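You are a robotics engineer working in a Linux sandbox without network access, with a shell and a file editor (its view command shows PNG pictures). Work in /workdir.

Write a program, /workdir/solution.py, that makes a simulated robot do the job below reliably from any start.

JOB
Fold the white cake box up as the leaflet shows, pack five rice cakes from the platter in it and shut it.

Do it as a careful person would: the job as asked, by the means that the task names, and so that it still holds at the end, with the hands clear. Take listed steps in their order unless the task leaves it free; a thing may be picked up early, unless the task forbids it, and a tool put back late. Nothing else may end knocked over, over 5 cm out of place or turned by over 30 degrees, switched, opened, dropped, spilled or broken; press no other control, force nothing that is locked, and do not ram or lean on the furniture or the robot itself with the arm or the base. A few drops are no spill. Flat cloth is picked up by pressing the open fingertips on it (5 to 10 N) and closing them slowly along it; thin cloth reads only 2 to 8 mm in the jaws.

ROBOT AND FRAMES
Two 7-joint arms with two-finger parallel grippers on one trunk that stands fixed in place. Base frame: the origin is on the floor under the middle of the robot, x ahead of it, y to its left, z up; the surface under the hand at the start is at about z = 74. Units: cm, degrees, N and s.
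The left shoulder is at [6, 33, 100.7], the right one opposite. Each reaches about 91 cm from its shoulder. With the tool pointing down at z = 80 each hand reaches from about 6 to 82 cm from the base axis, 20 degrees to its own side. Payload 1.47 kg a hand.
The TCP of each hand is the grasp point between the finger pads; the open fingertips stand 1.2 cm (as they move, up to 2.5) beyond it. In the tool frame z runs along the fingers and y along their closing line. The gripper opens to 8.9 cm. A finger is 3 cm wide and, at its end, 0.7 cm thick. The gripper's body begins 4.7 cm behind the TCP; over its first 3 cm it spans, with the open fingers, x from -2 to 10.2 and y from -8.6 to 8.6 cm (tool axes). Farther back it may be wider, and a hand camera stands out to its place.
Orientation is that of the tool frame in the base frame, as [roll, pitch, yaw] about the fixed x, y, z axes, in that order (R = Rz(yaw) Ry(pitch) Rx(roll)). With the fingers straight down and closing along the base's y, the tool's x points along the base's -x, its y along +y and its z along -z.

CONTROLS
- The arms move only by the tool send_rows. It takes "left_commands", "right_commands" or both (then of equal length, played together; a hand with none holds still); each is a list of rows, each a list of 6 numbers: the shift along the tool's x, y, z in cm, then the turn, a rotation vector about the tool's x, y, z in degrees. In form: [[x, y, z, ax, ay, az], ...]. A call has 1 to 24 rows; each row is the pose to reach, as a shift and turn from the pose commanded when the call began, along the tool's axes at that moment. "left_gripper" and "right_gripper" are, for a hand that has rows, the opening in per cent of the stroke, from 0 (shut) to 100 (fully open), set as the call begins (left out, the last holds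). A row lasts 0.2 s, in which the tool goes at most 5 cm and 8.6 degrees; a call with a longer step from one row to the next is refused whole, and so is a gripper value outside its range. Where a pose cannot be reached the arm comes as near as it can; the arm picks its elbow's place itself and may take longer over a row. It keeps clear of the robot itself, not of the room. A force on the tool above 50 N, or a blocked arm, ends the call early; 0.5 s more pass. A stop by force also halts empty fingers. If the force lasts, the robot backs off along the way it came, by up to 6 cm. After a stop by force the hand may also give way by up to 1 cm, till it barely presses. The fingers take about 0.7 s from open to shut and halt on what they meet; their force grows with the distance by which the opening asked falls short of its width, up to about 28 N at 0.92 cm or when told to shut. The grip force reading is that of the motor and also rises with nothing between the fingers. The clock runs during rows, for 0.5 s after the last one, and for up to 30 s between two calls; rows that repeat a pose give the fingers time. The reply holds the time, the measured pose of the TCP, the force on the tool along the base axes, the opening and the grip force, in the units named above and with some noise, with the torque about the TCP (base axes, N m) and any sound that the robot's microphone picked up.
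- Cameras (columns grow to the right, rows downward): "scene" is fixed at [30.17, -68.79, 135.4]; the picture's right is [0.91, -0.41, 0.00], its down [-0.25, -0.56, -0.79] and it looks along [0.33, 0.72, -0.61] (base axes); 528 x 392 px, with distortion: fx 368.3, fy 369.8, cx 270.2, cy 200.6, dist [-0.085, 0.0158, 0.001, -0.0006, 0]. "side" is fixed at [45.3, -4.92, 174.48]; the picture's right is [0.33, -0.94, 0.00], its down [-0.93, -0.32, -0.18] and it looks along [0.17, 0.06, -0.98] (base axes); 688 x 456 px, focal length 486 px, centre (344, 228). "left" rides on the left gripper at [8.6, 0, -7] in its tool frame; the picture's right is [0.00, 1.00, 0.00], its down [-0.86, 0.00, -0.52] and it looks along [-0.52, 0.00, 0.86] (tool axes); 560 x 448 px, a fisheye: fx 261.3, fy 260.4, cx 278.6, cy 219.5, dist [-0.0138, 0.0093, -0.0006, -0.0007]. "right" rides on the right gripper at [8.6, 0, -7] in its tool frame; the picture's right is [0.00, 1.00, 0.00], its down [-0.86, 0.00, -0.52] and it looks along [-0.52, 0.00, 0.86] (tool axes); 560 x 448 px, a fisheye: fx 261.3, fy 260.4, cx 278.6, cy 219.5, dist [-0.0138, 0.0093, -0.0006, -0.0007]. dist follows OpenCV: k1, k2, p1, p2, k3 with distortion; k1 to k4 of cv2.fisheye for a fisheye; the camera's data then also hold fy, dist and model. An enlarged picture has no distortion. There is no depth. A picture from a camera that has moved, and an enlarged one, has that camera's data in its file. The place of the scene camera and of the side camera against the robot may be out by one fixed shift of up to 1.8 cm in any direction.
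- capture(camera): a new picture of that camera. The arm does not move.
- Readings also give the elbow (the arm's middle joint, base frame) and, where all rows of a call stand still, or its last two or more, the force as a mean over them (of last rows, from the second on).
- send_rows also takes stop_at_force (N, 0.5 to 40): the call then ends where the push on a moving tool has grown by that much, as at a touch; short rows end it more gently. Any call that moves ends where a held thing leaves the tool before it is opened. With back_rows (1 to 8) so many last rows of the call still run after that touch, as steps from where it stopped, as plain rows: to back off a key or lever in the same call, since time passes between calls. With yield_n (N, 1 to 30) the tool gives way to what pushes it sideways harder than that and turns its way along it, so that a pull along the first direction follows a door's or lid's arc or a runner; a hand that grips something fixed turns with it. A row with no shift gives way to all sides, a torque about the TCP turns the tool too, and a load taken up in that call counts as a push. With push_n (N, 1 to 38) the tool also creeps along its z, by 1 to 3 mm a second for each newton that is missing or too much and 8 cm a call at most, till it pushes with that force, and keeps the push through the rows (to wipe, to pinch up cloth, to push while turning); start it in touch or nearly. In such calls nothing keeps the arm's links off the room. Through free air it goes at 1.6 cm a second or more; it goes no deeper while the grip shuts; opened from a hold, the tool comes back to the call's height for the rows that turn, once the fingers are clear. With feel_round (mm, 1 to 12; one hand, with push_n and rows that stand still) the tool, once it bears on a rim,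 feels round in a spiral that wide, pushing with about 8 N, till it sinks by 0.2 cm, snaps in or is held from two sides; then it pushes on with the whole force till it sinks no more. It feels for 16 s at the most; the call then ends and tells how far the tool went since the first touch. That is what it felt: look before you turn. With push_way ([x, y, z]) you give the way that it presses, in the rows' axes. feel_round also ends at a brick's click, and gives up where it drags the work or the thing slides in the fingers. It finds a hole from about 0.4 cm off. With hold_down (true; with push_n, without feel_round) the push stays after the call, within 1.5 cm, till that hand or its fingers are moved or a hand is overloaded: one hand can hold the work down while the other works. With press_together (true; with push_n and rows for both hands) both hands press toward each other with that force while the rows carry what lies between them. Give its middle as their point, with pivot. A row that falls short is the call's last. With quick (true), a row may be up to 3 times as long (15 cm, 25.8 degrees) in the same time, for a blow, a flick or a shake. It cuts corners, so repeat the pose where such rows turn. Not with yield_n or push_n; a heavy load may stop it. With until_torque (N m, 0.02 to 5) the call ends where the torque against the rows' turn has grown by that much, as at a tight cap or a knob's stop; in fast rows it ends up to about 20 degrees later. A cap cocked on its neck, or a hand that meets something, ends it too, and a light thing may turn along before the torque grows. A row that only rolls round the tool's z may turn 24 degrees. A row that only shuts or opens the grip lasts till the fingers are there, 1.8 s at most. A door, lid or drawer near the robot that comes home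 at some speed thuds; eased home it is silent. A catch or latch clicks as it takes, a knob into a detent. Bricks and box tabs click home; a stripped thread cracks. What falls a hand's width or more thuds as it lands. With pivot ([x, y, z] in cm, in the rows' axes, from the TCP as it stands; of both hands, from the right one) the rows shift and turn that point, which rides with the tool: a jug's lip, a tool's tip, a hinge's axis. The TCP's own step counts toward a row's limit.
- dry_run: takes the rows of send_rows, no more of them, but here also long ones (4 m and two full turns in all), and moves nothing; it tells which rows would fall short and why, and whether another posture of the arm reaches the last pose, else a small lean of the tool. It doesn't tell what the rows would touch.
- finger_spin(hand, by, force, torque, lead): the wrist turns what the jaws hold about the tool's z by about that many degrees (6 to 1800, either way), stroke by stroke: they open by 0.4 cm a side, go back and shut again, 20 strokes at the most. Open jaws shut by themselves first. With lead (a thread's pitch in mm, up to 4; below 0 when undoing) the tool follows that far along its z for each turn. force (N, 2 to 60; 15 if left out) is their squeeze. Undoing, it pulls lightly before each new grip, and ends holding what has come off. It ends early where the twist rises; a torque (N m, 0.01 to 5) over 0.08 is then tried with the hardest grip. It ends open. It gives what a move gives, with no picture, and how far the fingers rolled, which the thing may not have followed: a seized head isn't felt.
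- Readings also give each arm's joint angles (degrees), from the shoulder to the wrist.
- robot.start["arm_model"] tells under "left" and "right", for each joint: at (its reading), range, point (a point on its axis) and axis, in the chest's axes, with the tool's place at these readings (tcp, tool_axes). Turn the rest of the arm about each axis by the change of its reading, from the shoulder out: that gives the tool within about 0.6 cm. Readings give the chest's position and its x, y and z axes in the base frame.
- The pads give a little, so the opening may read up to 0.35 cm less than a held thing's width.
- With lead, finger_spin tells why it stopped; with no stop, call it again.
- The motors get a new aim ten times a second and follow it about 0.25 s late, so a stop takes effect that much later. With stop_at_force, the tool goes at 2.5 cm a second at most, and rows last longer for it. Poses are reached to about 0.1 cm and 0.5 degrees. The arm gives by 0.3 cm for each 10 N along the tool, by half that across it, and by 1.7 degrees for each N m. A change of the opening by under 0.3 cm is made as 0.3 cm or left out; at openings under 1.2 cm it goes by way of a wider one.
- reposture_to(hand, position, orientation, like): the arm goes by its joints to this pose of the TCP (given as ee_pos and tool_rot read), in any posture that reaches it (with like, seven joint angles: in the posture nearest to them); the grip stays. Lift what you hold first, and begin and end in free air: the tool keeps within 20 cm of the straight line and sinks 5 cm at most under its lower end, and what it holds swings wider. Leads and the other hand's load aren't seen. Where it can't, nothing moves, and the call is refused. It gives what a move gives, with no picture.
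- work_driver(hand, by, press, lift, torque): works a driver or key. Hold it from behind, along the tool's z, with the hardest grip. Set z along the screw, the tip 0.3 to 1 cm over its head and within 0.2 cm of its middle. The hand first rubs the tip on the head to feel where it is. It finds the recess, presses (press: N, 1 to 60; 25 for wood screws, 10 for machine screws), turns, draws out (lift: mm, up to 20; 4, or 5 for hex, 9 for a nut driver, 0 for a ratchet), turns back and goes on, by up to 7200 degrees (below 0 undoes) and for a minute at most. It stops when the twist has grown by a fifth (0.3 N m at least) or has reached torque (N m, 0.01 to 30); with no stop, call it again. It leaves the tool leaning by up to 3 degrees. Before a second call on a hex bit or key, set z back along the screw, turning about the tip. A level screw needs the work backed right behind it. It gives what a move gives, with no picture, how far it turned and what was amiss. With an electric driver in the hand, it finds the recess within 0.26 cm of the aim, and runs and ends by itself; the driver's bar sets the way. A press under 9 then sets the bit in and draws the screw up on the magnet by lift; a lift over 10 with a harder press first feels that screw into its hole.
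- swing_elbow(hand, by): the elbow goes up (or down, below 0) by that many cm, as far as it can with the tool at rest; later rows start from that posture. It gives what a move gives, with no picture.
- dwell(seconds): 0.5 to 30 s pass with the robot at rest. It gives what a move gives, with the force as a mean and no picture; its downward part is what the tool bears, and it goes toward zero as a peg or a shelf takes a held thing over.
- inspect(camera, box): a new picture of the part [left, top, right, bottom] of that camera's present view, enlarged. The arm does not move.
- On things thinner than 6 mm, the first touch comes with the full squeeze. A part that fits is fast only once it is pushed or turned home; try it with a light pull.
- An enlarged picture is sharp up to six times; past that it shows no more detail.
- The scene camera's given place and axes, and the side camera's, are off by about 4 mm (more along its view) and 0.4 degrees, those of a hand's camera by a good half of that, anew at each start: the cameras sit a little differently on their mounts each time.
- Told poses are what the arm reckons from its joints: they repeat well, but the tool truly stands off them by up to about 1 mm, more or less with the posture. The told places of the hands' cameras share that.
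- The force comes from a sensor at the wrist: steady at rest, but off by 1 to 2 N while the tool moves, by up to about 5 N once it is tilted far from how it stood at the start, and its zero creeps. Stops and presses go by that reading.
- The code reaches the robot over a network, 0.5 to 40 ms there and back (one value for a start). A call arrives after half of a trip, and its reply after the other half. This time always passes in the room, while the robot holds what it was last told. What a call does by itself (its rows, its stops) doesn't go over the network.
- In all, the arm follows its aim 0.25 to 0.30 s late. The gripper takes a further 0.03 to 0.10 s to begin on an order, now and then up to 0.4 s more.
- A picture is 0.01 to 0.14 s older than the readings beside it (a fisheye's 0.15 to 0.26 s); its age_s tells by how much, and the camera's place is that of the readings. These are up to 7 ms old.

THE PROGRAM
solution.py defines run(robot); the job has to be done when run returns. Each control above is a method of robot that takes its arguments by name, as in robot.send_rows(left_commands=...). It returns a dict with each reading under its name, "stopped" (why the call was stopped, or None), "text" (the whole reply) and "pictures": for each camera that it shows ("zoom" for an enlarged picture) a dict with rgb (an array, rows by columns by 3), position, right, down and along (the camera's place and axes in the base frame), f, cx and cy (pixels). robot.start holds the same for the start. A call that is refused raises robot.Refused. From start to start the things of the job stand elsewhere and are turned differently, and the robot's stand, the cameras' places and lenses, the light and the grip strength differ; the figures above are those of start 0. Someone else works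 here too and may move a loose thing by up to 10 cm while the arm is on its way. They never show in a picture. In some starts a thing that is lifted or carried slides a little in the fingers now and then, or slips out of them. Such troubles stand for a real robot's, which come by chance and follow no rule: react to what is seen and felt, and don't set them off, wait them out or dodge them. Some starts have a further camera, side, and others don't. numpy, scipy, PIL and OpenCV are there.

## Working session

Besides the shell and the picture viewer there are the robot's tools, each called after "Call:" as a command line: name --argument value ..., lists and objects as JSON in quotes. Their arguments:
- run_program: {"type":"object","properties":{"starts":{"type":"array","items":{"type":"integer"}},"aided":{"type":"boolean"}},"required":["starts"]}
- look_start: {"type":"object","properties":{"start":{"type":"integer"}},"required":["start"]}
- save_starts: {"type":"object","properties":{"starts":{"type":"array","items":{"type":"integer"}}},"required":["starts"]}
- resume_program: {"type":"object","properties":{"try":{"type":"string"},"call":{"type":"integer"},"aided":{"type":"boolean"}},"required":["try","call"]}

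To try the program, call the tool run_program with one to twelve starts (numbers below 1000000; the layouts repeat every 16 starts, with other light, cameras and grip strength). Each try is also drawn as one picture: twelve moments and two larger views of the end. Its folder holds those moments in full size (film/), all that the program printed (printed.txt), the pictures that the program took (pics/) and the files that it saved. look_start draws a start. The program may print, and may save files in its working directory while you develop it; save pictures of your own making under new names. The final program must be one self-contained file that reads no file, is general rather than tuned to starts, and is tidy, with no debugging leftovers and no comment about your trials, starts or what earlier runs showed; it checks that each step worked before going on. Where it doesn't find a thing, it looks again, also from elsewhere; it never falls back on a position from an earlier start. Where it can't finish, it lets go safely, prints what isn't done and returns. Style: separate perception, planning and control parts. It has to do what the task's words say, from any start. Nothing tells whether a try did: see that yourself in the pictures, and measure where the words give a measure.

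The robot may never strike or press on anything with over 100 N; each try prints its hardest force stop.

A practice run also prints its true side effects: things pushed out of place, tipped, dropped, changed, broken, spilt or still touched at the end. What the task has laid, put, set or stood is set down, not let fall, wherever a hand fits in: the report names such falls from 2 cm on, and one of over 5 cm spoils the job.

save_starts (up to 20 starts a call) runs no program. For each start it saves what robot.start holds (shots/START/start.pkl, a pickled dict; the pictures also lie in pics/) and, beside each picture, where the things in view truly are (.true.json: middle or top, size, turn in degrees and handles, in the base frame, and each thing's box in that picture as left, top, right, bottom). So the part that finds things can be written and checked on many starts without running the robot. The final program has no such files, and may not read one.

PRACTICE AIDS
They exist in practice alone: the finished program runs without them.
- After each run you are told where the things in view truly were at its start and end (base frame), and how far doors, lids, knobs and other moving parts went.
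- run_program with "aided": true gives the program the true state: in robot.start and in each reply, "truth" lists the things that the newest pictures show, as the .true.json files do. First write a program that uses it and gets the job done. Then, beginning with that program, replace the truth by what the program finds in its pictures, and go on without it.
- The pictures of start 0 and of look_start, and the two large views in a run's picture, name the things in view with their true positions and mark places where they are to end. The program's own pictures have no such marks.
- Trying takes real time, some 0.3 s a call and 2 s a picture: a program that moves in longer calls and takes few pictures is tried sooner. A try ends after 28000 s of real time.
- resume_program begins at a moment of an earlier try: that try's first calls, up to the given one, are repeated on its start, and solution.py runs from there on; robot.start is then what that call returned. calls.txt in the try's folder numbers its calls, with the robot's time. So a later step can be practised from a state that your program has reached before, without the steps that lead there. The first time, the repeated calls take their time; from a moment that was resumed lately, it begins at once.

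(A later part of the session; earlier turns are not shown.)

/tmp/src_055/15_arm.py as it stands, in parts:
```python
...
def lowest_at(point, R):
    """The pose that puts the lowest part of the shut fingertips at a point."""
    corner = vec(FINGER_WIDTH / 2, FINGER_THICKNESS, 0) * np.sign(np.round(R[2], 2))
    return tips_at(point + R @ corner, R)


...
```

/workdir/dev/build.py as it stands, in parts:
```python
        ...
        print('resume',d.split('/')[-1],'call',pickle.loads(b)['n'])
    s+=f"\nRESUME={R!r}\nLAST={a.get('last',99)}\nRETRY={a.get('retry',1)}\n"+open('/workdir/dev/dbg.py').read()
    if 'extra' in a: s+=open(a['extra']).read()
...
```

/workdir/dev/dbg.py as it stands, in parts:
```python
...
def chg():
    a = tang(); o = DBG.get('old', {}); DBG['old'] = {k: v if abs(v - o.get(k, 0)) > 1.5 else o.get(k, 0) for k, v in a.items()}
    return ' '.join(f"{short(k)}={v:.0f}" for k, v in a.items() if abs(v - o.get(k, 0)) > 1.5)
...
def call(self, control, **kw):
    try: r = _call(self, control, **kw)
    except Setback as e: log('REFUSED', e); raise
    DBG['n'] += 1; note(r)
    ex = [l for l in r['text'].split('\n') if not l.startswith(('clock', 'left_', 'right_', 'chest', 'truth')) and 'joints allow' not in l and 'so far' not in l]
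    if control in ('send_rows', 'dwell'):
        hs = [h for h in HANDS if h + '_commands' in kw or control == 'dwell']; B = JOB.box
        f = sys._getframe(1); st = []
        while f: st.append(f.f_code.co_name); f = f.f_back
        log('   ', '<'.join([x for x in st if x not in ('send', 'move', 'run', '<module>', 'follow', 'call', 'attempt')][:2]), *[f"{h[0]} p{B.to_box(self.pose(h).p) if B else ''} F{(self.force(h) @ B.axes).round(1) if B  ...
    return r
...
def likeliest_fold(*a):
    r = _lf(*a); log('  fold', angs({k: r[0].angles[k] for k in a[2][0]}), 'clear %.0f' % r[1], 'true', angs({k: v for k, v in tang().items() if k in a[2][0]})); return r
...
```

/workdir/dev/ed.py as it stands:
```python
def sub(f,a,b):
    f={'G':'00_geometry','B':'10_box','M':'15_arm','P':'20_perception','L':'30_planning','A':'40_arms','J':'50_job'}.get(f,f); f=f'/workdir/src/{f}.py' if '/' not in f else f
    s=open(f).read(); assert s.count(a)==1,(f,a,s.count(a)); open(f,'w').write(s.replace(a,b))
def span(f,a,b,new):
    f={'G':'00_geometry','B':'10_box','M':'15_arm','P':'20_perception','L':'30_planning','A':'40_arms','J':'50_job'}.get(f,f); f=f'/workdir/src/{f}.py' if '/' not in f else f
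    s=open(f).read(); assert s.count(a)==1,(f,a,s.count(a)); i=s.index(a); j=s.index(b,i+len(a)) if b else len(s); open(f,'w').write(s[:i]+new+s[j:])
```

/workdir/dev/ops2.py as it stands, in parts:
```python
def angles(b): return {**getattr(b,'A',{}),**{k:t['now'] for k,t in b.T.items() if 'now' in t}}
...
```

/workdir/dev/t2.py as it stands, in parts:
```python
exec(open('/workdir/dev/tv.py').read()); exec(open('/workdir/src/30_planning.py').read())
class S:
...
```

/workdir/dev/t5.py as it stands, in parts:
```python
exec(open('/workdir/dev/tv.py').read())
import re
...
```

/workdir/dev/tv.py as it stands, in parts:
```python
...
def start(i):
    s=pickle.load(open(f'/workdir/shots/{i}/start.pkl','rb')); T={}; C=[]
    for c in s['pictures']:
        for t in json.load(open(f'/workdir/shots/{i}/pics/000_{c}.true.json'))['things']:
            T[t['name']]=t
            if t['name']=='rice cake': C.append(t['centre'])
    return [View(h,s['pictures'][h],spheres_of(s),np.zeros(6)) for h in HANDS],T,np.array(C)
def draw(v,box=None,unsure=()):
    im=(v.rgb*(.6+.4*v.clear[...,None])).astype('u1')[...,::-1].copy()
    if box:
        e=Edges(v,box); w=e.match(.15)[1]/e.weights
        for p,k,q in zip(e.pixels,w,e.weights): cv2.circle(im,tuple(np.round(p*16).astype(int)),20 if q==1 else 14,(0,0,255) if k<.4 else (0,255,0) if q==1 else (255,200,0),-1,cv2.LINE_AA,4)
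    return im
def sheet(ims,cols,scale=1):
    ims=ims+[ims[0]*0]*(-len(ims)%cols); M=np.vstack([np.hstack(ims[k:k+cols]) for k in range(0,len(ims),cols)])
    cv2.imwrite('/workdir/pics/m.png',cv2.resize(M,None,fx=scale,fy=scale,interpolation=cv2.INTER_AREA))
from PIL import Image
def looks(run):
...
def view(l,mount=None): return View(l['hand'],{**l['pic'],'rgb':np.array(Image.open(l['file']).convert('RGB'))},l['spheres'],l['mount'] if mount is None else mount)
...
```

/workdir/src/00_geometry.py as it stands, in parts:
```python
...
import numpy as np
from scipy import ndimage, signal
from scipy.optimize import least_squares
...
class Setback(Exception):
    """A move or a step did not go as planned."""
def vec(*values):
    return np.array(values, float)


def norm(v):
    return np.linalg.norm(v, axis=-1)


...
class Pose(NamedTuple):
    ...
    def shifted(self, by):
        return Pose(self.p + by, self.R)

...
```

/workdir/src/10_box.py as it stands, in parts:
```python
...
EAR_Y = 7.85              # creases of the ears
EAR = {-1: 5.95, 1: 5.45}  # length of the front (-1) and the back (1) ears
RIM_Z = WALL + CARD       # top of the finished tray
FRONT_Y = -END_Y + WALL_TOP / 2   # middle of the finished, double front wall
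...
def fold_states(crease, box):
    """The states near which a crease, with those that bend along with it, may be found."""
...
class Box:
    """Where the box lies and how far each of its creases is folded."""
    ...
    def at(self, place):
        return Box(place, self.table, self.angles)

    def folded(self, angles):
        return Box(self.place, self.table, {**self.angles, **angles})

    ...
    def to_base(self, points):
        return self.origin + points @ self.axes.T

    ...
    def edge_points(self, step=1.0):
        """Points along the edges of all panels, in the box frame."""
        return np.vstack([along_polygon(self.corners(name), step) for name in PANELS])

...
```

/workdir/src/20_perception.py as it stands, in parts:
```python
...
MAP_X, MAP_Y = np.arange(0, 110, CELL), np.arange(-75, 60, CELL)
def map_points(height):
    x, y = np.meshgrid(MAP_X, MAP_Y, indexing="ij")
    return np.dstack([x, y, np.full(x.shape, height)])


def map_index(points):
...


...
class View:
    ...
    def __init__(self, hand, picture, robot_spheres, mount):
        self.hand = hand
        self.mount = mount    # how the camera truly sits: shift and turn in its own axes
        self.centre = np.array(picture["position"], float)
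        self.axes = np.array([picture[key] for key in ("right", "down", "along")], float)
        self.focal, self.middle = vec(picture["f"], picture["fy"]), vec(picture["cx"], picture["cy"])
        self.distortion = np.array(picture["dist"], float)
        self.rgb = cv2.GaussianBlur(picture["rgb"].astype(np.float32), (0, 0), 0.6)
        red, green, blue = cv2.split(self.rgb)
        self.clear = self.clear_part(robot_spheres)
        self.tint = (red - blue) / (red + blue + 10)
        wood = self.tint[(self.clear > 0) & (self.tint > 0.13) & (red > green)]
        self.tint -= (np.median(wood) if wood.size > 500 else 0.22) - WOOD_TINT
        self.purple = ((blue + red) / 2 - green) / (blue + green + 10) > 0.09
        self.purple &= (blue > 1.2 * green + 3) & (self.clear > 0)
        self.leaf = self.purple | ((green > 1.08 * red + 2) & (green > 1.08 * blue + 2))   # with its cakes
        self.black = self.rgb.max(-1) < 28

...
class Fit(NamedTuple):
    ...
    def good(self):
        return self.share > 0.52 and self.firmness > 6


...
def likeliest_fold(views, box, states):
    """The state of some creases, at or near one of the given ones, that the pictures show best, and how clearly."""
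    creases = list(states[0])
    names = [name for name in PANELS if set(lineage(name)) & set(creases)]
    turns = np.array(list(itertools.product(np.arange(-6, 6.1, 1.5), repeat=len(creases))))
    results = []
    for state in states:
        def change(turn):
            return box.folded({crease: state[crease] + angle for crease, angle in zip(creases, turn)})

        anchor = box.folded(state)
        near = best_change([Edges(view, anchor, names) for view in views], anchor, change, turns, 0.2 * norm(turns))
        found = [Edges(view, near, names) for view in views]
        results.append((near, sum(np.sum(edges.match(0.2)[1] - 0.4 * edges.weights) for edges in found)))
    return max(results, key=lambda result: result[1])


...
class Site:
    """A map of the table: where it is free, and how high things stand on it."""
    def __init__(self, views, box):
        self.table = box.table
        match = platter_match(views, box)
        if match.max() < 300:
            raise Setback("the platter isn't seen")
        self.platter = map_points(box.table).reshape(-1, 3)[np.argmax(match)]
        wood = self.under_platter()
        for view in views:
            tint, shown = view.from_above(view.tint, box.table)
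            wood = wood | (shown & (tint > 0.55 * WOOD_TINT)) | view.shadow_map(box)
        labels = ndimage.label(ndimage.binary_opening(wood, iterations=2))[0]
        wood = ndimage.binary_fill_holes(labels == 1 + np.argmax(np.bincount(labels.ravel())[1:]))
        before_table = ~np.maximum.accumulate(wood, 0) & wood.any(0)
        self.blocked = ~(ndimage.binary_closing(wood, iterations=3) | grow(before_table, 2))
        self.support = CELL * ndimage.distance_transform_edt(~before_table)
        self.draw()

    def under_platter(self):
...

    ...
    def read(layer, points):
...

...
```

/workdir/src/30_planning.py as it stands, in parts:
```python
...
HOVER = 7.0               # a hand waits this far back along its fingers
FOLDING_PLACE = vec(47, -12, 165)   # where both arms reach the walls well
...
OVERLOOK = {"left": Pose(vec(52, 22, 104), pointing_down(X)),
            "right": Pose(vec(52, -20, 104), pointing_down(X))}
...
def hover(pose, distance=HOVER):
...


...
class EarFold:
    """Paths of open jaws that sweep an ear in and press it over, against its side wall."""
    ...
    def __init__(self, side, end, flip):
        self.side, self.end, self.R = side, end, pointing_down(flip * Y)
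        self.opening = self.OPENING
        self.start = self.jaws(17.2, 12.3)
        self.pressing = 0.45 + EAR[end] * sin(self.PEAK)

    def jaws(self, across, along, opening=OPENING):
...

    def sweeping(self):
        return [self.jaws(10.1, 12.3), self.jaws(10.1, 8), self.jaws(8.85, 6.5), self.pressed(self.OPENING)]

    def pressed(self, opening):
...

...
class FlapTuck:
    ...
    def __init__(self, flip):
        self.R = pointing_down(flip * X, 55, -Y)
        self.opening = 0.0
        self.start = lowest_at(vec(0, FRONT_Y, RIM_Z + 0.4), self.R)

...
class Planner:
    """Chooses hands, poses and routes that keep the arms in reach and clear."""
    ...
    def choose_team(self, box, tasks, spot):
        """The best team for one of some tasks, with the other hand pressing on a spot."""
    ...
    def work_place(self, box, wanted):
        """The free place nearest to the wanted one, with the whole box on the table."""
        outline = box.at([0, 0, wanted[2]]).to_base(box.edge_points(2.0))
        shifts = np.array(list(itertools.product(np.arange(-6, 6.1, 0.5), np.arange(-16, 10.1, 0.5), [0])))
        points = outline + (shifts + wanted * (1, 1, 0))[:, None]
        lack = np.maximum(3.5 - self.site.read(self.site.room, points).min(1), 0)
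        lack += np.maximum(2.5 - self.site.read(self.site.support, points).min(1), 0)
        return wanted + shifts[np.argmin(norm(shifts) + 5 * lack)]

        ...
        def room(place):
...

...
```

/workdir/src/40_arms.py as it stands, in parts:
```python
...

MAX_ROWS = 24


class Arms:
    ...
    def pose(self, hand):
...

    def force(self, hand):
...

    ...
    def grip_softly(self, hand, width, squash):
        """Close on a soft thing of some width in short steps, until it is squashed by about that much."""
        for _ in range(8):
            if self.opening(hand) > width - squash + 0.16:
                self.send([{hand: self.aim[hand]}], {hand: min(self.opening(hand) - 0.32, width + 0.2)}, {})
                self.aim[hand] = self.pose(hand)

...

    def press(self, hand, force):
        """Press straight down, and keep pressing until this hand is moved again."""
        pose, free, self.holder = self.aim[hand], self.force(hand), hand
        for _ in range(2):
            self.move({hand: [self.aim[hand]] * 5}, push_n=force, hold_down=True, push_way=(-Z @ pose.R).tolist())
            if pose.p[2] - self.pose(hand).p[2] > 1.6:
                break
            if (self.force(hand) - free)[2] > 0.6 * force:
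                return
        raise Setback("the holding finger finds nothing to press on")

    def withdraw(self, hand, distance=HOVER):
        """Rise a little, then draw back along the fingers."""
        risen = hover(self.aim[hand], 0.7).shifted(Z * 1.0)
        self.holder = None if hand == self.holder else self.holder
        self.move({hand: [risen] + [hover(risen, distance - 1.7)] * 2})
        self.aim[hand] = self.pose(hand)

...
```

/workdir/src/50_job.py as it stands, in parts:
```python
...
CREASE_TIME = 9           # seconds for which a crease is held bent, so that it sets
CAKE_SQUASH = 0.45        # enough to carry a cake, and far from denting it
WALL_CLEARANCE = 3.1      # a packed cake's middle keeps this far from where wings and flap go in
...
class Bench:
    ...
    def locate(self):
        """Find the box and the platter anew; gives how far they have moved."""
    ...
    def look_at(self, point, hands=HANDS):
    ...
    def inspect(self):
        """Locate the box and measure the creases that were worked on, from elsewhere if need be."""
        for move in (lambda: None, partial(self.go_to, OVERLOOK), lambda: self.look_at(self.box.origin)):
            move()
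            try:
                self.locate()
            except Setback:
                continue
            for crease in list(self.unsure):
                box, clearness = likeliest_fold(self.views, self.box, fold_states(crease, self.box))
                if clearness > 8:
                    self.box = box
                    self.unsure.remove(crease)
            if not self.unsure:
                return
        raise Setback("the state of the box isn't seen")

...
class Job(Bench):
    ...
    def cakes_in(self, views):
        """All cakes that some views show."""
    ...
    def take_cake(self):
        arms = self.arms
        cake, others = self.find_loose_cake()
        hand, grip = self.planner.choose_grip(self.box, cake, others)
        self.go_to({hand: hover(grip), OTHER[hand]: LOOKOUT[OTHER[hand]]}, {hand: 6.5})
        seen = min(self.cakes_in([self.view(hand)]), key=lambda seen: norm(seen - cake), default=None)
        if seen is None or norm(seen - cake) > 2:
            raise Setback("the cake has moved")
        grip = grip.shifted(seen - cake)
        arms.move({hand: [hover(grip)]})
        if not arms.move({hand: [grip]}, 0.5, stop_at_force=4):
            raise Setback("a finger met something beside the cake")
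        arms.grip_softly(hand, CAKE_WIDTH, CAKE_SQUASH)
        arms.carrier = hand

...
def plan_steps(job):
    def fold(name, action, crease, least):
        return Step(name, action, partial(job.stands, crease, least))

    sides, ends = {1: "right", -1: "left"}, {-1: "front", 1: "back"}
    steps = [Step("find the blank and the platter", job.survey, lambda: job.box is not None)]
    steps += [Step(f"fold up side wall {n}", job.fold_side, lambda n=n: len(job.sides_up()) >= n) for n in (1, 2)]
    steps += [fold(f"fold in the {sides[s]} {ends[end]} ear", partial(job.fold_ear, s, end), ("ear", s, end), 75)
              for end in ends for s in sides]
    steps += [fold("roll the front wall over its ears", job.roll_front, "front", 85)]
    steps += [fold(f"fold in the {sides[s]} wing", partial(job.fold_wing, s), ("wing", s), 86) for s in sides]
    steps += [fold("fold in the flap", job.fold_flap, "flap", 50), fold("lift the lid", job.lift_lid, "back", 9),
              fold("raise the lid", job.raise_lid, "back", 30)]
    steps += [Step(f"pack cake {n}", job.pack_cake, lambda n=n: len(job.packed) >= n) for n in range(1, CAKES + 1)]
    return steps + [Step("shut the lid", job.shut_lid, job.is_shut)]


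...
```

```bash
cd /workdir; python3 - <<'E'
exec(open('/workdir/dev/ed.py').read())
span('A','''    def press(self''','''    def withdraw''','''    def press(self, hand, force):
        """Lower a hand that hovers just over something until it presses with about that force."""
        start, free, self.holder = self.pose(hand), self.force(hand), hand
        lack = force
        for _ in range(6):
            self.move({hand: [self.aim[hand].shifted(-Z * lack / ARM_STIFFNESS)] * 3}, 0.4)
            lack = force - (self.force(hand) - free)[2]
            if abs(lack) < 0.15 * force:
                return
            if start.p[2] - self.pose(hand).p[2] > 1.5:
                break
        raise Setback("the holding finger finds nothing to press on")

''')
sub('A','MAX_ROWS = 24\n','MAX_ROWS = 24\nARM_STIFFNESS = 35        # N for each cm that a hand is pressed down\n')
sub('A','width + 0.2)}','width + 0.07)}')
sub('J','CAKE_SQUASH = 0.45 ','CAKE_SQUASH = 0.6  ')
sub('P','''    return max(results, key=lambda result: result[1])
''','''    best, score = max(results, key=lambda result: result[1])
    return best, score - max(other for near, other in results
                             if any(abs(near.angles[crease] - best.angles[crease]) > 15 for crease in creases))
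''')
sub('P','''that the pictures show best, and how clearly."""''','''that the pictures show best, and by what lead."""''')
span('J','''        for move in (lambda: None''','''        raise Setback("the state''','''        moves = lambda: None, partial(self.go_to, OVERLOOK), lambda: self.look_at(self.box.origin)
        for move, least_lead in zip(moves, (7, 4, 0)):
            move()
            try:
                self.locate()
            except Setback:
                continue
            for crease in list(self.unsure):
                box, lead = likeliest_fold(self.views, self.box, fold_states(crease, self.box))
                if lead > least_lead:
                    self.box = box
                    self.unsure.remove(crease)
            if not self.unsure:
                return
''')
sub('P','self.share > 0.52','self.share > 0.45')
sub('P','''        self.tint = (red - blue) / (red + blue + 10)
''','''        red = np.where(red > 245, np.maximum(red, green * (green / (blue + 1)) ** 0.85), red)   # clipped in the sun
        self.tint = (red - blue) / (red + blue + 10)
''')
span('P','''        before_table = ''','''        self.draw()''','''        middle = wood.any(0) & (abs(MAP_Y) < 45)
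        slope, edge = stats.siegelslopes(MAP_X[wood.argmax(0)][middle], MAP_Y[middle])
        self.support = map_points(0) @ (1, -slope, 0) - edge     # how far behind the table's front edge
        self.blocked = ~ndimage.binary_closing(wood, iterations=3) & (self.support > 6)
''')
sub('G','import ndimage, signal','import ndimage, signal, stats')
sub('L','''"""The free place nearest to the wanted one, with the whole box on the table."""''','''"""The free place nearest to the wanted one at which the box hardly overhangs the table."""''')
sub('L','np.maximum(2.5 - self.site.read(self.site.support, points).min(1), 0)','np.maximum(-4 - self.site.read(self.site.support, points).min(1), 0)')
sub('L','''        self.start = self.jaws(17.2, 12.3)
''','''        self.tip = EAR_Y + EAR[end]
        self.start = self.jaws(16.6, self.tip + 0.1)
''')
sub('L','''        return [self.jaws(10.1, 12.3), self.jaws(10.1, 8), self.jaws(8.85, 6.5), self.pressed(self.OPENING)]''','''        path = [(13, self.tip - 0.1), (10.1, self.tip - 1.4), (10.1, 8), (8.85, 6.5)]
        return [self.jaws(*point) for point in path] + [self.pressed(self.OPENING)]''')
sub('L','lowest_at(vec(0, FRONT_Y, RIM_Z + 0.4), self.R)','lowest_at(vec(0, FRONT_Y + 0.35, RIM_Z + 0.4), self.R)')
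sub('J','''("ear", s, end), 75)''','''("ear", s, end), 70)''')
span('J','''        seen = min(self.cakes_in''','''        arms.grip_softly''','''        for back in (HOVER, 2.8):
            arms.move({hand: [hover(grip, back)] * 2}, 2)
            seen = min(self.cakes_in([self.view(hand)]), key=lambda seen: norm(seen - cake), default=None)
            if seen is None or norm(seen - cake) > 1.5:
                raise Setback("the cake has moved")
            grip, cake = grip.shifted(seen - cake), seen
        if not arms.move({hand: [hover(grip, 2.4), grip]}, 0.3, stop_at_force=3):
            raise Setback("a finger met something beside the cake")
''')
# log the holder's force with every call
sub('/workdir/dev/dbg.py',"for h in hs], chg(),","for h in hs], *(['H%.0f' % self.force(self.holder)[2]] if self.holder and self.holder not in hs else []), chg(),")
E
cat > /tmp/t.py <<'E'
import pickle,json,sys,time,glob,zlib
exec(open('/workdir/dev/tv.py').read()); exec(open('/workdir/src/30_planning.py').read())
ims=[]
for run in ('058_start0','058_start1','058_start6','058_start10'):
    st=pickle.loads(pickle.loads(zlib.decompress(open(f'/workdir/runs/{run}/states.z','rb').read()))[1]); B=Box(*st['box'])
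    V=[view(l,st['mounts'][l['hand']]) for l in looks(run)[:4]]; S=Site(V,B); P=Planner(S)
    im=np.zeros(S.room.shape+(3,),'u1'); im[S.support>0]=(80,140,190); im[S.blocked]=(0,0,160); im[S.under_platter()]=(0,160,0)
    B2=B.folded({('side',1):84,('side',-1):84}); B2=B2.at(P.work_place(B2,FOLDING_PLACE))
    for b,c in ((B,(255,255,255)),(B2,(255,0,0))):
        for p in map_index(b.to_base(b.edge_points(.5))): im[int(p[0]),int(p[1])]=c
    print(run,B2.place,S.platter,['%.1f'%P.choose_team(B2,[EarFold(s,e,f) for f in (1,-1)],(0,-5.5*e)).margin for e in (-1,1) for s in (1,-1)])
    ims.append(im[::-1,::-1][20:])
cv2.imwrite('/workdir/pics/m.png',np.hstack(ims))
E
python3 /tmp/t.py
```

```text
058_start0 [ 47. -12. 165.] [66.   21.5  74.02] ['3.1', '2.1', '3.2', '3.2']
058_start1 [ 47. -12. 165.] [42.   23.5  74.09] ['3.1', '2.1', '3.2', '3.2']
058_start6 [ 48. -12. 165.] [70.   23.5  74.04] ['3.1', '1.9', '3.2', '3.2']
058_start10 [ 47. -12. 165.] [51.5  37.   73.99] ['3.1', '2.1', '3.2', '3.2']
```

View /workdir/pics/m.png

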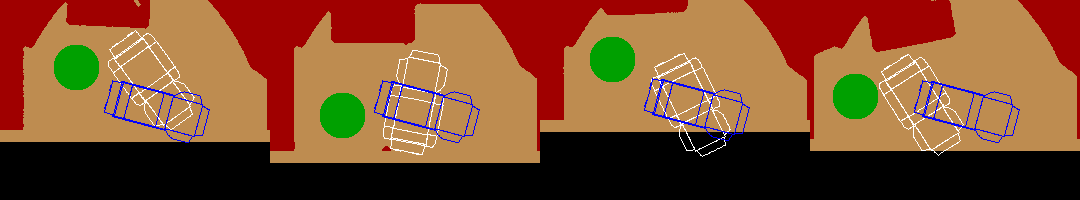

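```bash
cd /workdir && python3 dev/build.py && wc -l src/*.py solution.py && cat dev/build.py && cat dev/sum.sh dev/lg.sh
```

```text
    88 src/00_geometry.py
   151 src/10_box.py
    92 src/15_arm.py
   454 src/20_perception.py
   437 src/30_planning.py
   136 src/40_arms.py
   484 src/50_job.py
  1949 solution.py
  3791 total
"""build.py [final] [resume=RUN:STEP] [last=N] [retry=0] [extra=file]"""
import sys,glob,pickle,zlib,base64
a=dict((x.split('=')+[1])[:2] for x in sys.argv[1:])
s='\n\n'.join(open(f).read().rstrip('\n')+'\n' for f in sorted(glob.glob('/workdir/src/*.py')))
if 'final' not in a:
    R=''
    if 'resume' in a:
        r,st=a['resume'].split(':'); d=sorted(glob.glob(f'/workdir/runs/{r}*'))[0]
        b=pickle.loads(zlib.decompress(open(d+'/states.z','rb').read()))[int(st)]; R=base64.b64encode(zlib.compress(b)).decode()
        print('resume',d.split('/')[-1],'call',pickle.loads(b)['n'])
    s+=f"\nRESUME={R!r}\nLAST={a.get('last',99)}\nRETRY={a.get('retry',1)}\n"+open('/workdir/dev/dbg.py').read()
    if 'extra' in a: s+=open(a['extra']).read()
compile(s,'solution.py','exec'); open('/workdir/solution.py','w').write(s)
#!/bin/bash
# short summary of the last N runs
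for d in $(ls -d runs/* | tail -${1:-1}); do echo "## $d"; grep -E "SETBACK|REFUSED|Error|passed its limit|=== step" $d/log.txt | cut -c1-150 | awk '/=== step/{s=$4; next} {print "st" s, $0}' | head -${2:-14}; done
#!/bin/bash
# lg.sh RUN from to
d=$(ls -d /workdir/runs/$1* | head -1); awk -F'[][]' -v a=$2 -v b=$3 '$2>=a && $2<=b' $d/log.txt | sed -E 's/stopped in row/stop/; s/; the comm.*//; s/<_run_code//; s/ +/ /g; s/\[ /[/g' | grep -v "${4:-XXXX}" | cut -c1-${W:-170}
```

```bash
cd /workdir && cat src/50_job.py
```

```text
# ======================================================================================
# Control of the job
# ======================================================================================

CREASE_TIME = 9           # seconds for which a crease is held bent, so that it sets
CAKE_SQUASH = 0.6         # enough to carry a cake, and far from denting it
WALL_CLEARANCE = 3.1      # a packed cake's middle keeps this far from where wings and flap go in
TRIES = 6


class Bench:
    """What is known of the box and the table, and the looks and moves that all steps share."""

    def __init__(self, robot):
        self.arms = Arms(robot)
        self.mounts = dict.fromkeys(HANDS, np.zeros(6))
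        self.box = self.planner = None
        self.views = []       # the latest ones
        self.unsure = set()   # creases that were worked on and aren't measured yet

    # ---- looking

    def view(self, hand):
        picture = self.arms.call("capture", camera=hand)["pictures"][hand]
        return View(hand, picture, self.arms.spheres(), self.mounts[hand])

    def survey(self):
        """Find the flat blank and the platter, and calibrate the cameras on the blank."""
        views = []
        for poses in (OVERLOOK, LOOKOUT):
            for hand in reversed(HANDS):
                self.arms.travel(hand, Planner.crossing(hand, self.arms.aim[hand], poses[hand], self.arms.roll(hand)))
            views += [self.view(hand) for hand in HANDS]
        rough = search_box(views, Box((50, -10, 0), NOMINAL_TABLE), range(0, 360, 3), 50)
        box, mounts = calibrate(views, settle_box(views, rough, ()).box)
        if not fit_box(views, box).good:
            raise Setback("the blank isn't seen alike from all sides")
        self.planner = Planner(Site(views, box))
        self.box, self.mounts = box, mounts

    def locate(self):
        """Find the box and the platter anew; gives how far they have moved."""
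        self.views = [self.view(hand) for hand in HANDS]
        fit = track_box(self.views, self.box, self.unsure)
        if not fit.good:
            raise Setback("the box isn't seen")
        moved, self.box = fit.box.distance_to(self.box), fit.box
        return max(moved, self.planner.site.track_platter(self.views, self.box) / 2)

    def confirm(self):
        if self.locate() > 1.5:
            raise Setback("something has moved")

    def look_at(self, point, hands=HANDS):
        hand, pose = self.planner.viewpoint(self.box, point, hands)
        self.go_to({hand: pose, OTHER[hand]: LOOKOUT[OTHER[hand]]})
        return hand

    def inspect(self):
        """Locate the box and measure the creases that were worked on, from elsewhere if need be."""
        moves = lambda: None, partial(self.go_to, OVERLOOK), lambda: self.look_at(self.box.origin)
        for move, least_lead in zip(moves, (7, 4, 0)):
            move()
            try:
                self.locate()
            except Setback:
                continue
            for crease in list(self.unsure):
                box, lead = likeliest_fold(self.views, self.box, fold_states(crease, self.box))
                if lead > least_lead:
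                    self.box = box
                    self.unsure.remove(crease)
            if not self.unsure:
                return
        raise Setback("the state of the box isn't seen")

    # ---- moving

    def go_to(self, goals, openings=None):
        """Bring hands through free air to poses in the base frame; one that carries a cake stays."""
        arms, openings = self.arms, openings or {}
        widths = {hand: max(arms.opening(hand), openings.get(hand, 0)) for hand in HANDS}
        goals = {hand: goal for hand, goal in goals.items()
                 if hand != arms.carrier and (hand in openings or arms.misses(hand, goal))}
        if goals:
            gap, legs = self.planner.routes(self.box, arms.aim, {hand: arms.roll(hand) for hand in HANDS}, widths, goals)
            for hand, poses in legs:
                arms.travel(hand, poses, openings.get(hand))

    def approach(self, starts, openings):
        """Hover over poses in the box frame, any other hand out of the way, and look again."""
        self.go_to({**LOOKOUT, **{hand: self.box.pose(hover(pose)) for hand, pose in starts.items()}}, openings)
        self.confirm()

    def follow(self, hand, poses, step, opening=None, **options):
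        """Move a hand through poses in the box frame."""
        openings = {} if opening is None else {hand: opening}
        return self.arms.move({hand: [self.box.pose(pose) for pose in poses]}, step, openings=openings, **options)

    def feel(self, hand, poses, limit=12, step=0.5):
        """The same, slowly, on a way that should be free."""
        if not self.follow(hand, poses, step, stop_at_force=limit):
            raise Setback("a finger met something on its way")

    def descend(self, hand, pose):
        self.follow(hand, [hover(pose)], 3)
        self.feel(hand, [pose])

    def engage(self, team, force):
        """Hold the box down with one hand and bring the other to the start of its task."""
        helper = OTHER[team.hand]
        self.approach({team.hand: team.task.start, helper: team.hold}, {team.hand: team.task.opening, helper: 0})
        self.descend(helper, team.hold)
        self.arms.press(helper, force)
        self.confirm()
        self.descend(team.hand, team.task.start)

    def expect(self, crease, angles):
        """Note that a crease is being worked on, and how it should come to stand."""
        self.unsure.add(crease)
        self.box = self.box.folded(angles)

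    def disengage(self, hand):
        """Take the working hand away, then the one that holds the box, and see what came of it."""
        self.arms.withdraw(hand)
        if self.arms.holder:
            self.arms.withdraw(self.arms.holder)
        self.inspect()

    def release(self):
        """Let go of the box wherever the hands are, and draw them back from it, the holding one last."""
        arms = self.arms
        low = [hand for hand in sorted(HANDS, key=lambda hand: hand == arms.holder)
               if hand != arms.carrier and arms.pose(hand).p[2] < self.box.table + 10]
        for hand in low:
            if hand != arms.holder and arms.opening(hand) < 3:
                arms.grip(hand, 3)
        for hand in low * 2:
            if arms.pose(hand).p[2] < self.box.table + 10:
                with contextlib.suppress(Setback):
                    arms.withdraw(hand, 8)

    def bring_to(self, wanted):
        """Slide the box, by a wall that stands, to where the next step is in reach."""
        for _ in range(TRIES):
            goal = self.planner.work_place(self.box, wanted)
            if self.box.distance_to(self.box.at(goal)) < 3.5:
                return
            walls = [name for name in (("side", 1), ("side", -1), "front") if self.box.angles[name] > 70]
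            pinches = [Pinch(name, flip) for name in walls for flip in (1, -1)]
            hand, pinch, places = self.planner.slide(self.box, goal, pinches)
            self.approach({hand: pinch.start}, {hand: pinch.opening})
            self.descend(hand, pinch.start)
            self.follow(hand, [pinch.grip] * 3, 1, opening=0)
            if self.arms.opening(hand) < CARD / 2:
                raise Setback("the wall isn't between the fingers")
            self.arms.move({hand: [self.box.at(place).pose(pinch.grip) for place in places]}, 1.5, 4)
            self.box = self.box.at(places[-1])
            self.arms.grip(hand, pinch.opening)
            self.disengage(hand)
        raise Setback("the box doesn't stay where it is put")


class Job(Bench):
    """The steps of the job.  Each goes on from the state that the box is found in."""

    def __init__(self, robot):
        super().__init__(robot)
        self.packed = []      # the cakes that were last seen to lie well in the box, in its frame

    def stands(self, crease, least):
        return crease not in self.unsure and self.box.angles[crease] >= least

    # ---- folding

    def lift_edge(self, hand, fold, push, top):
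        """Seat a fingertip on the table, press its pad against a panel's edge and lift the edge."""
        free, out = self.arms.force(hand), self.box.axes @ fold.out
        for height in np.arange(-0.1, -0.65, -0.1):
            self.follow(hand, [fold.pad(fold.width + 0.7, height)], 0.3)
            if (self.arms.force(hand) - free)[2] > 2:
                break
        overtravel, lack = 1.2, 0
        for _ in range(3):
            overtravel += min(0.8, lack / 10)
            self.follow(hand, [fold.pad(fold.width - overtravel, height)], 0.4)
            lack = push - (self.arms.force(hand) - free) @ out
            if lack < 2:
                break
        give = (self.arms.pose(hand).p - self.arms.aim[hand].p) @ out + (self.arms.opening(hand) - fold.WIDE) / 2
        self.follow(hand, fold.lifting(overtravel, top), 0.45)
        if (self.arms.force(hand) - free) @ out < 1.5:
            raise Setback("the edge slipped off the finger")
        if lack < push / 2:
            self.box = self.box.at(self.box.place + 0.75 * (give - overtravel) * out)

    def fold_by_edge(self, team, peak, rest):
        hand, fold = team.hand, team.task
        flat = self.box.angles[fold.name] < 14
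        self.engage(team, 30)
        self.unsure.add(fold.name)
        if flat:
            self.lift_edge(hand, fold, 15, 44)
            self.follow(hand, fold.releasing(), 0.8)
        self.follow(hand, fold.raising(), 0.45)
        self.expect(fold.name, {fold.name: rest})
        self.follow(hand, [fold.bending(angle) for angle in np.linspace(80, peak, 10)], 0.5, fold.NARROW)
        self.arms.wait(CREASE_TIME)
        self.follow(hand, [fold.bending(angle) for angle in np.linspace(peak, rest - 20, 6)], 1)
        self.disengage(hand)

    def edge_team(self, name, width, spot):
        return self.planner.choose_team(self.box, [EdgeFold(name, width, flip) for flip in (1, -1)], spot)

    def sides_up(self):
        return [side for side in (1, -1) if self.stands(("side", side), 76)]

    def fold_side(self):
        if self.sides_up():
            self.bring_to(FOLDING_PLACE)
        teams = [self.edge_team(("side", side), WALL, (-5 * side, 0)) for side in (1, -1) if side not in self.sides_up()]
        self.fold_by_edge(max(teams, key=lambda team: team.margin), 152, 84)

    def fold_ear(self, side, end):
        self.bring_to(FOLDING_PLACE)
        team = self.planner.choose_team(self.box, [EarFold(side, end, flip) for flip in (1, -1)], (0, -5.5 * end))
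        hand, fold, name = team.hand, team.task, ("ear", side, end)
        self.engage(team, 20)
        self.expect(name, {name: 87})
        self.follow(hand, fold.sweeping(), 0.9)
        self.follow(hand, [fold.pressed(fold.pressing)] * 2, 0.9, fold.pressing)
        self.arms.wait(CREASE_TIME)
        self.disengage(hand)

    def roll_front(self):
        self.bring_to(FOLDING_PLACE)
        team = self.planner.choose_team(self.box, [RollOver(flip) for flip in (1, -1)], (0, 5.5))
        hand, roll = team.hand, team.task
        self.engage(team, 30)
        self.unsure.add("front")
        if self.box.angles["front"] < 14:
            self.lift_edge(hand, roll, 11, 7)
            self.follow(hand, [roll.pad(roll.width + 0.8, 1.3), roll.start], 0.6)
            self.lift_edge(hand, roll, 11, 24)
            self.follow(hand, roll.curling(), 0.6)
            self.arms.wait(6)
            self.follow(hand, roll.letting_go(), 1.2)
        self.follow(hand, roll.straddling()[:1], 2, roll.STRADDLE)
        self.follow(hand, roll.straddling(), 0.7)
        for pose, opening in roll.rolling():
            self.follow(hand, [pose], 0.4, opening, turn=3)
        self.lock_front(hand, roll)
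        self.disengage(hand)

    def lock_front(self, hand, roll):
        """Pinch the double wall shut, ever lower, then press its tabs into their slots."""
        for height in (1.0, 0.45, 0.45, 0.45):
            self.follow(hand, [roll.pinch(height, 3)] * 2, 0.4, 3)
            self.follow(hand, [roll.pinch(height, 1)] * 4, 0.5, 0)
            width = self.arms.opening(hand)
            self.arms.grip(hand, 3)
            if abs(width - WALL_TOP - CARD) < 0.25:
                break
        else:
            raise Setback("the inner wall doesn't go down")
        self.expect("front", {**LOCKED_FRONT, ("side", 1): 89, ("side", -1): 89})
        self.follow(hand, [roll.on_rim(0, 1)], 1.5)
        for across in (0, 4.7, -4.7):
            self.follow(hand, [roll.on_rim(across, 1)] * 3, 1.5, 0)
            self.follow(hand, [roll.on_rim(across, -0.25)] * 2 + [roll.on_rim(across, 1)], 0.4)
            if self.arms.clicks >= 2:
                break

    def fold_wing(self, side):
        self.bring_to(CLOSING_PLACE)
        self.fold_by_edge(self.edge_team(("wing", side), TUCK, (-4.5 * side, 22)), 165, 93)

    def fold_flap(self):
        self.bring_to(CLOSING_PLACE)
        self.fold_by_edge(self.edge_team("flap", TUCK, (0, 16.5)), 116, 64)

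    def lid_team(self, task):
        self.bring_to(CLOSING_PLACE)
        hand, rear, front = self.planner.choose_pair(self.box, [task(1), task(-1)], [FlapTuck(1), FlapTuck(-1)])
        self.engage(Team(hand, rear, front.start, 0), 15)
        return hand, rear, front

    def lift_lid(self):
        hand, lift, _ = self.lid_team(FlapLift)
        self.follow(hand, [lift.raised(0)] * 3, 0.5, 0)
        self.expect("back", {"back": 16})
        self.follow(hand, [lift.raised(angle) for angle in range(5, 56, 5)], 1.2)
        self.arms.wait(6)
        self.follow(hand, [lift.raised(angle) for angle in range(50, 29, -5)], 1.2)
        self.arms.grip(hand, 3)
        self.disengage(hand)

    def raise_lid(self):
        hand, push, _ = self.lid_team(LidPush)
        self.expect("back", {"back": 44})
        self.follow(hand, push.standing_up(), 1.5)
        self.arms.wait(CREASE_TIME)
        self.follow(hand, push.standing_up()[:1:-1], 1.5)
        self.disengage(hand)

    def shut_lid(self):
        hand, push, tuck = self.lid_team(LidPush)
        arms, helper = self.arms, OTHER[hand]
        self.expect("back", {"back": 89, "lid": 91 - tuck.SLOPE})
        self.follow(hand, push.standing_up(), 1.5)
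        self.follow(hand, [push.lowering(92)], 1, push.FORK)
        self.feel(hand, [push.lowering(slope) for slope in (80, 70, 60, 50, 42, 34, tuck.SLOPE)], 15)
        arms.withdraw(helper)
        self.follow(helper, tuck.above_flap()[:1] * 2, 2)
        self.confirm()
        self.follow(helper, tuck.above_flap(), 2)
        self.follow(helper, [tuck.tucking(tuck.SLOPE, droop) for droop in range(0, 101, 20)], 0.5)
        slopes, poses = zip(*tuck.guiding())
        if not arms.move({hand: [self.box.pose(push.lowering(slope)) for slope in slopes],
                          helper: [self.box.pose(pose) for pose in poses]}, stop_at_force=15):
            raise Setback("the lid is caught")
        arms.withdraw(helper, 10)
        self.expect("back", {**SHUT_LID, "flap": 90, ("wing", 1): 90, ("wing", -1): 90})
        self.feel(hand, [push.lowering(slope) for slope in (6, 3, 0, -1)], 20, 0.4)
        arms.wait(CREASE_TIME)
        arms.withdraw(hand, 18)
        self.go_to(OVERLOOK)
        self.inspect()

    def is_shut(self):
        return self.stands("back", 80) and self.stands("lid", 175 - self.box.angles["back"])

    # ---- packing

    def cakes_in(self, views):
        """All cakes that some views show."""
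        cakes = []
        for view in views:
            cakes += [cake for cake in find_cakes(view, self.box, self.planner.site)
                      if all(norm(cake - other) > 0.7 * CAKE_WIDTH for other in cakes)]
        return cakes

    def count_packed(self):
        self.look_at(self.box.origin, ["left"])
        self.inspect()
        cakes = self.cakes_in(self.views[:1])
        self.packed = [self.box.to_box(cake) for cake in cakes if self.box.holds(cake, WALL_CLEARANCE)]

    def find_loose_cake(self):
        """A cake that isn't packed, on the platter or wherever it has got to, and the cakes round it."""
        site = self.planner.site
        for look in (lambda: [self.look_at(site.platter)], lambda: self.go_to(OVERLOOK) or HANDS,
                     lambda: [self.look_at(self.box.origin)], lambda: self.go_to(LOOKOUT) or HANDS):
            views = [self.view(hand) for hand in look()]
            site.track_platter(views, self.box)
            cakes = self.cakes_in(views)
            loose = [cake for cake in cakes if not self.box.holds(cake, WALL_CLEARANCE)]
            if loose:
                cake = min(loose, key=lambda cake: cake[0])
                return cake, [other for other in cakes if other is not cake]
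        raise Setback("no cake is seen")

    def take_cake(self):
        arms = self.arms
        cake, others = self.find_loose_cake()
        hand, grip = self.planner.choose_grip(self.box, cake, others)
        self.go_to({hand: hover(grip), OTHER[hand]: LOOKOUT[OTHER[hand]]}, {hand: 6.5})
        for back in (HOVER, 2.8):
            arms.move({hand: [hover(grip, back)] * 2}, 2)
            seen = min(self.cakes_in([self.view(hand)]), key=lambda seen: norm(seen - cake), default=None)
            if seen is None or norm(seen - cake) > 1.5:
                raise Setback("the cake has moved")
            grip, cake = grip.shifted(seen - cake), seen
        if not arms.move({hand: [hover(grip, 2.4), grip]}, 0.3, stop_at_force=3):
            raise Setback("a finger met something beside the cake")
        arms.grip_softly(hand, CAKE_WIDTH, CAKE_SQUASH)
        arms.carrier = hand

    def check_carried(self):
        arms = self.arms
        if arms.carrier and not cake_in_hand(self.view(arms.carrier), arms.pose(arms.carrier)):
            arms.carrier = None
            raise Setback("the cake isn't between the fingers")

    def set_down(self, pose):
        """Lower the carried cake to a pose in the base frame, or until it stands, and let go."""
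        arms, hand = self.arms, self.arms.carrier
        arms.move({hand: [pose.shifted(-0.1 * Z)]}, 0.4, stop_at_force=3)
        if arms.pose(hand).p[2] > pose.p[2] + 1.2:
            raise Setback("the cake met something on its way down")
        arms.carrier = None
        arms.grip(hand, 5.2)
        arms.withdraw(hand, 9)

    def pack_cake(self):
        arms = self.arms
        if not arms.carrier:
            self.take_cake()
        hand = arms.carrier
        place = self.planner.cake_place(self.box, [self.box.to_base(cake) for cake in self.packed])
        goal = self.planner.choose_release(self.box, hand, place, arms.roll(hand))
        way = self.planner.carrying(hand, self.box, arms.aim[hand], self.box.pose(goal), arms.roll(hand))
        arms.move({hand: way[:1] * 2}, 1)
        self.check_carried()
        arms.move({hand: way + way[-1:]}, 2.5)
        self.check_carried()
        self.confirm()
        self.set_down(self.box.pose(goal))
        self.count_packed()

    # ---- after a setback, and at the end

    def recover(self):
        """Let go of the box and see anew how everything stands."""
        if self.box:
            self.release()
            if self.box.angles["back"]:
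                self.unsure.add("back")
            self.go_to(OVERLOOK)
            self.inspect()
            if self.stands("back", 25) and not self.box.angles["lid"] and not self.arms.carrier:
                self.count_packed()

    def stand_clear(self):
        """Put down what is held and take both hands away."""
        arms = self.arms
        if arms.carrier:
            pose = arms.aim[arms.carrier]
            arms.move({arms.carrier: [pose.shifted(Z * (self.box.table + 3 - pose.p[2]))]}, 0.4, stop_at_force=3)
            self.set_down(arms.aim[arms.carrier])
        if self.box:
            self.release()
            self.go_to(OVERLOOK)

    def hands_clear(self):
        return all(self.arms.pose(hand).p[2] > OVERLOOK[hand].p[2] - 5 for hand in HANDS)


class Step(NamedTuple):
    name: str
    action: object
    done: object


def plan_steps(job):
    def fold(name, action, crease, least):
        return Step(name, action, partial(job.stands, crease, least))

    sides, ends = {1: "right", -1: "left"}, {-1: "front", 1: "back"}
    steps = [Step("find the blank and the platter", job.survey, lambda: job.box is not None)]
    steps += [Step(f"fold up side wall {n}", job.fold_side, lambda n=n: len(job.sides_up()) >= n) for n in (1, 2)]
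    steps += [fold(f"fold in the {sides[s]} {ends[end]} ear", partial(job.fold_ear, s, end), ("ear", s, end), 70)
              for end in ends for s in sides]
    steps += [fold("roll the front wall over its ears", job.roll_front, "front", 85)]
    steps += [fold(f"fold in the {sides[s]} wing", partial(job.fold_wing, s), ("wing", s), 86) for s in sides]
    steps += [fold("fold in the flap", job.fold_flap, "flap", 50), fold("lift the lid", job.lift_lid, "back", 9),
              fold("raise the lid", job.raise_lid, "back", 30)]
    steps += [Step(f"pack cake {n}", job.pack_cake, lambda n=n: len(job.packed) >= n) for n in range(1, CAKES + 1)]
    return steps + [Step("shut the lid", job.shut_lid, job.is_shut)]


def attempt(job, step):
    """Try a step until it is seen to be done."""
    troubled = False
    for _ in range(TRIES):
        try:
            if troubled:
                job.recover()
            troubled = False
            if not step.done():
                step.action()
            if step.done():
                return True
        except Setback as setback:
            print(f"{step.name}: {setback}")
            troubled = True
    return False


def run(robot):
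    job = Job(robot)
    left = list(itertools.dropwhile(partial(attempt, job), plan_steps(job)))
    attempt(job, Step("take the hands away", job.stand_clear, job.hands_clear))
    print("Not done: " + "; ".join(step.name for step in left) if left else "The box is folded, packed and shut.")
```

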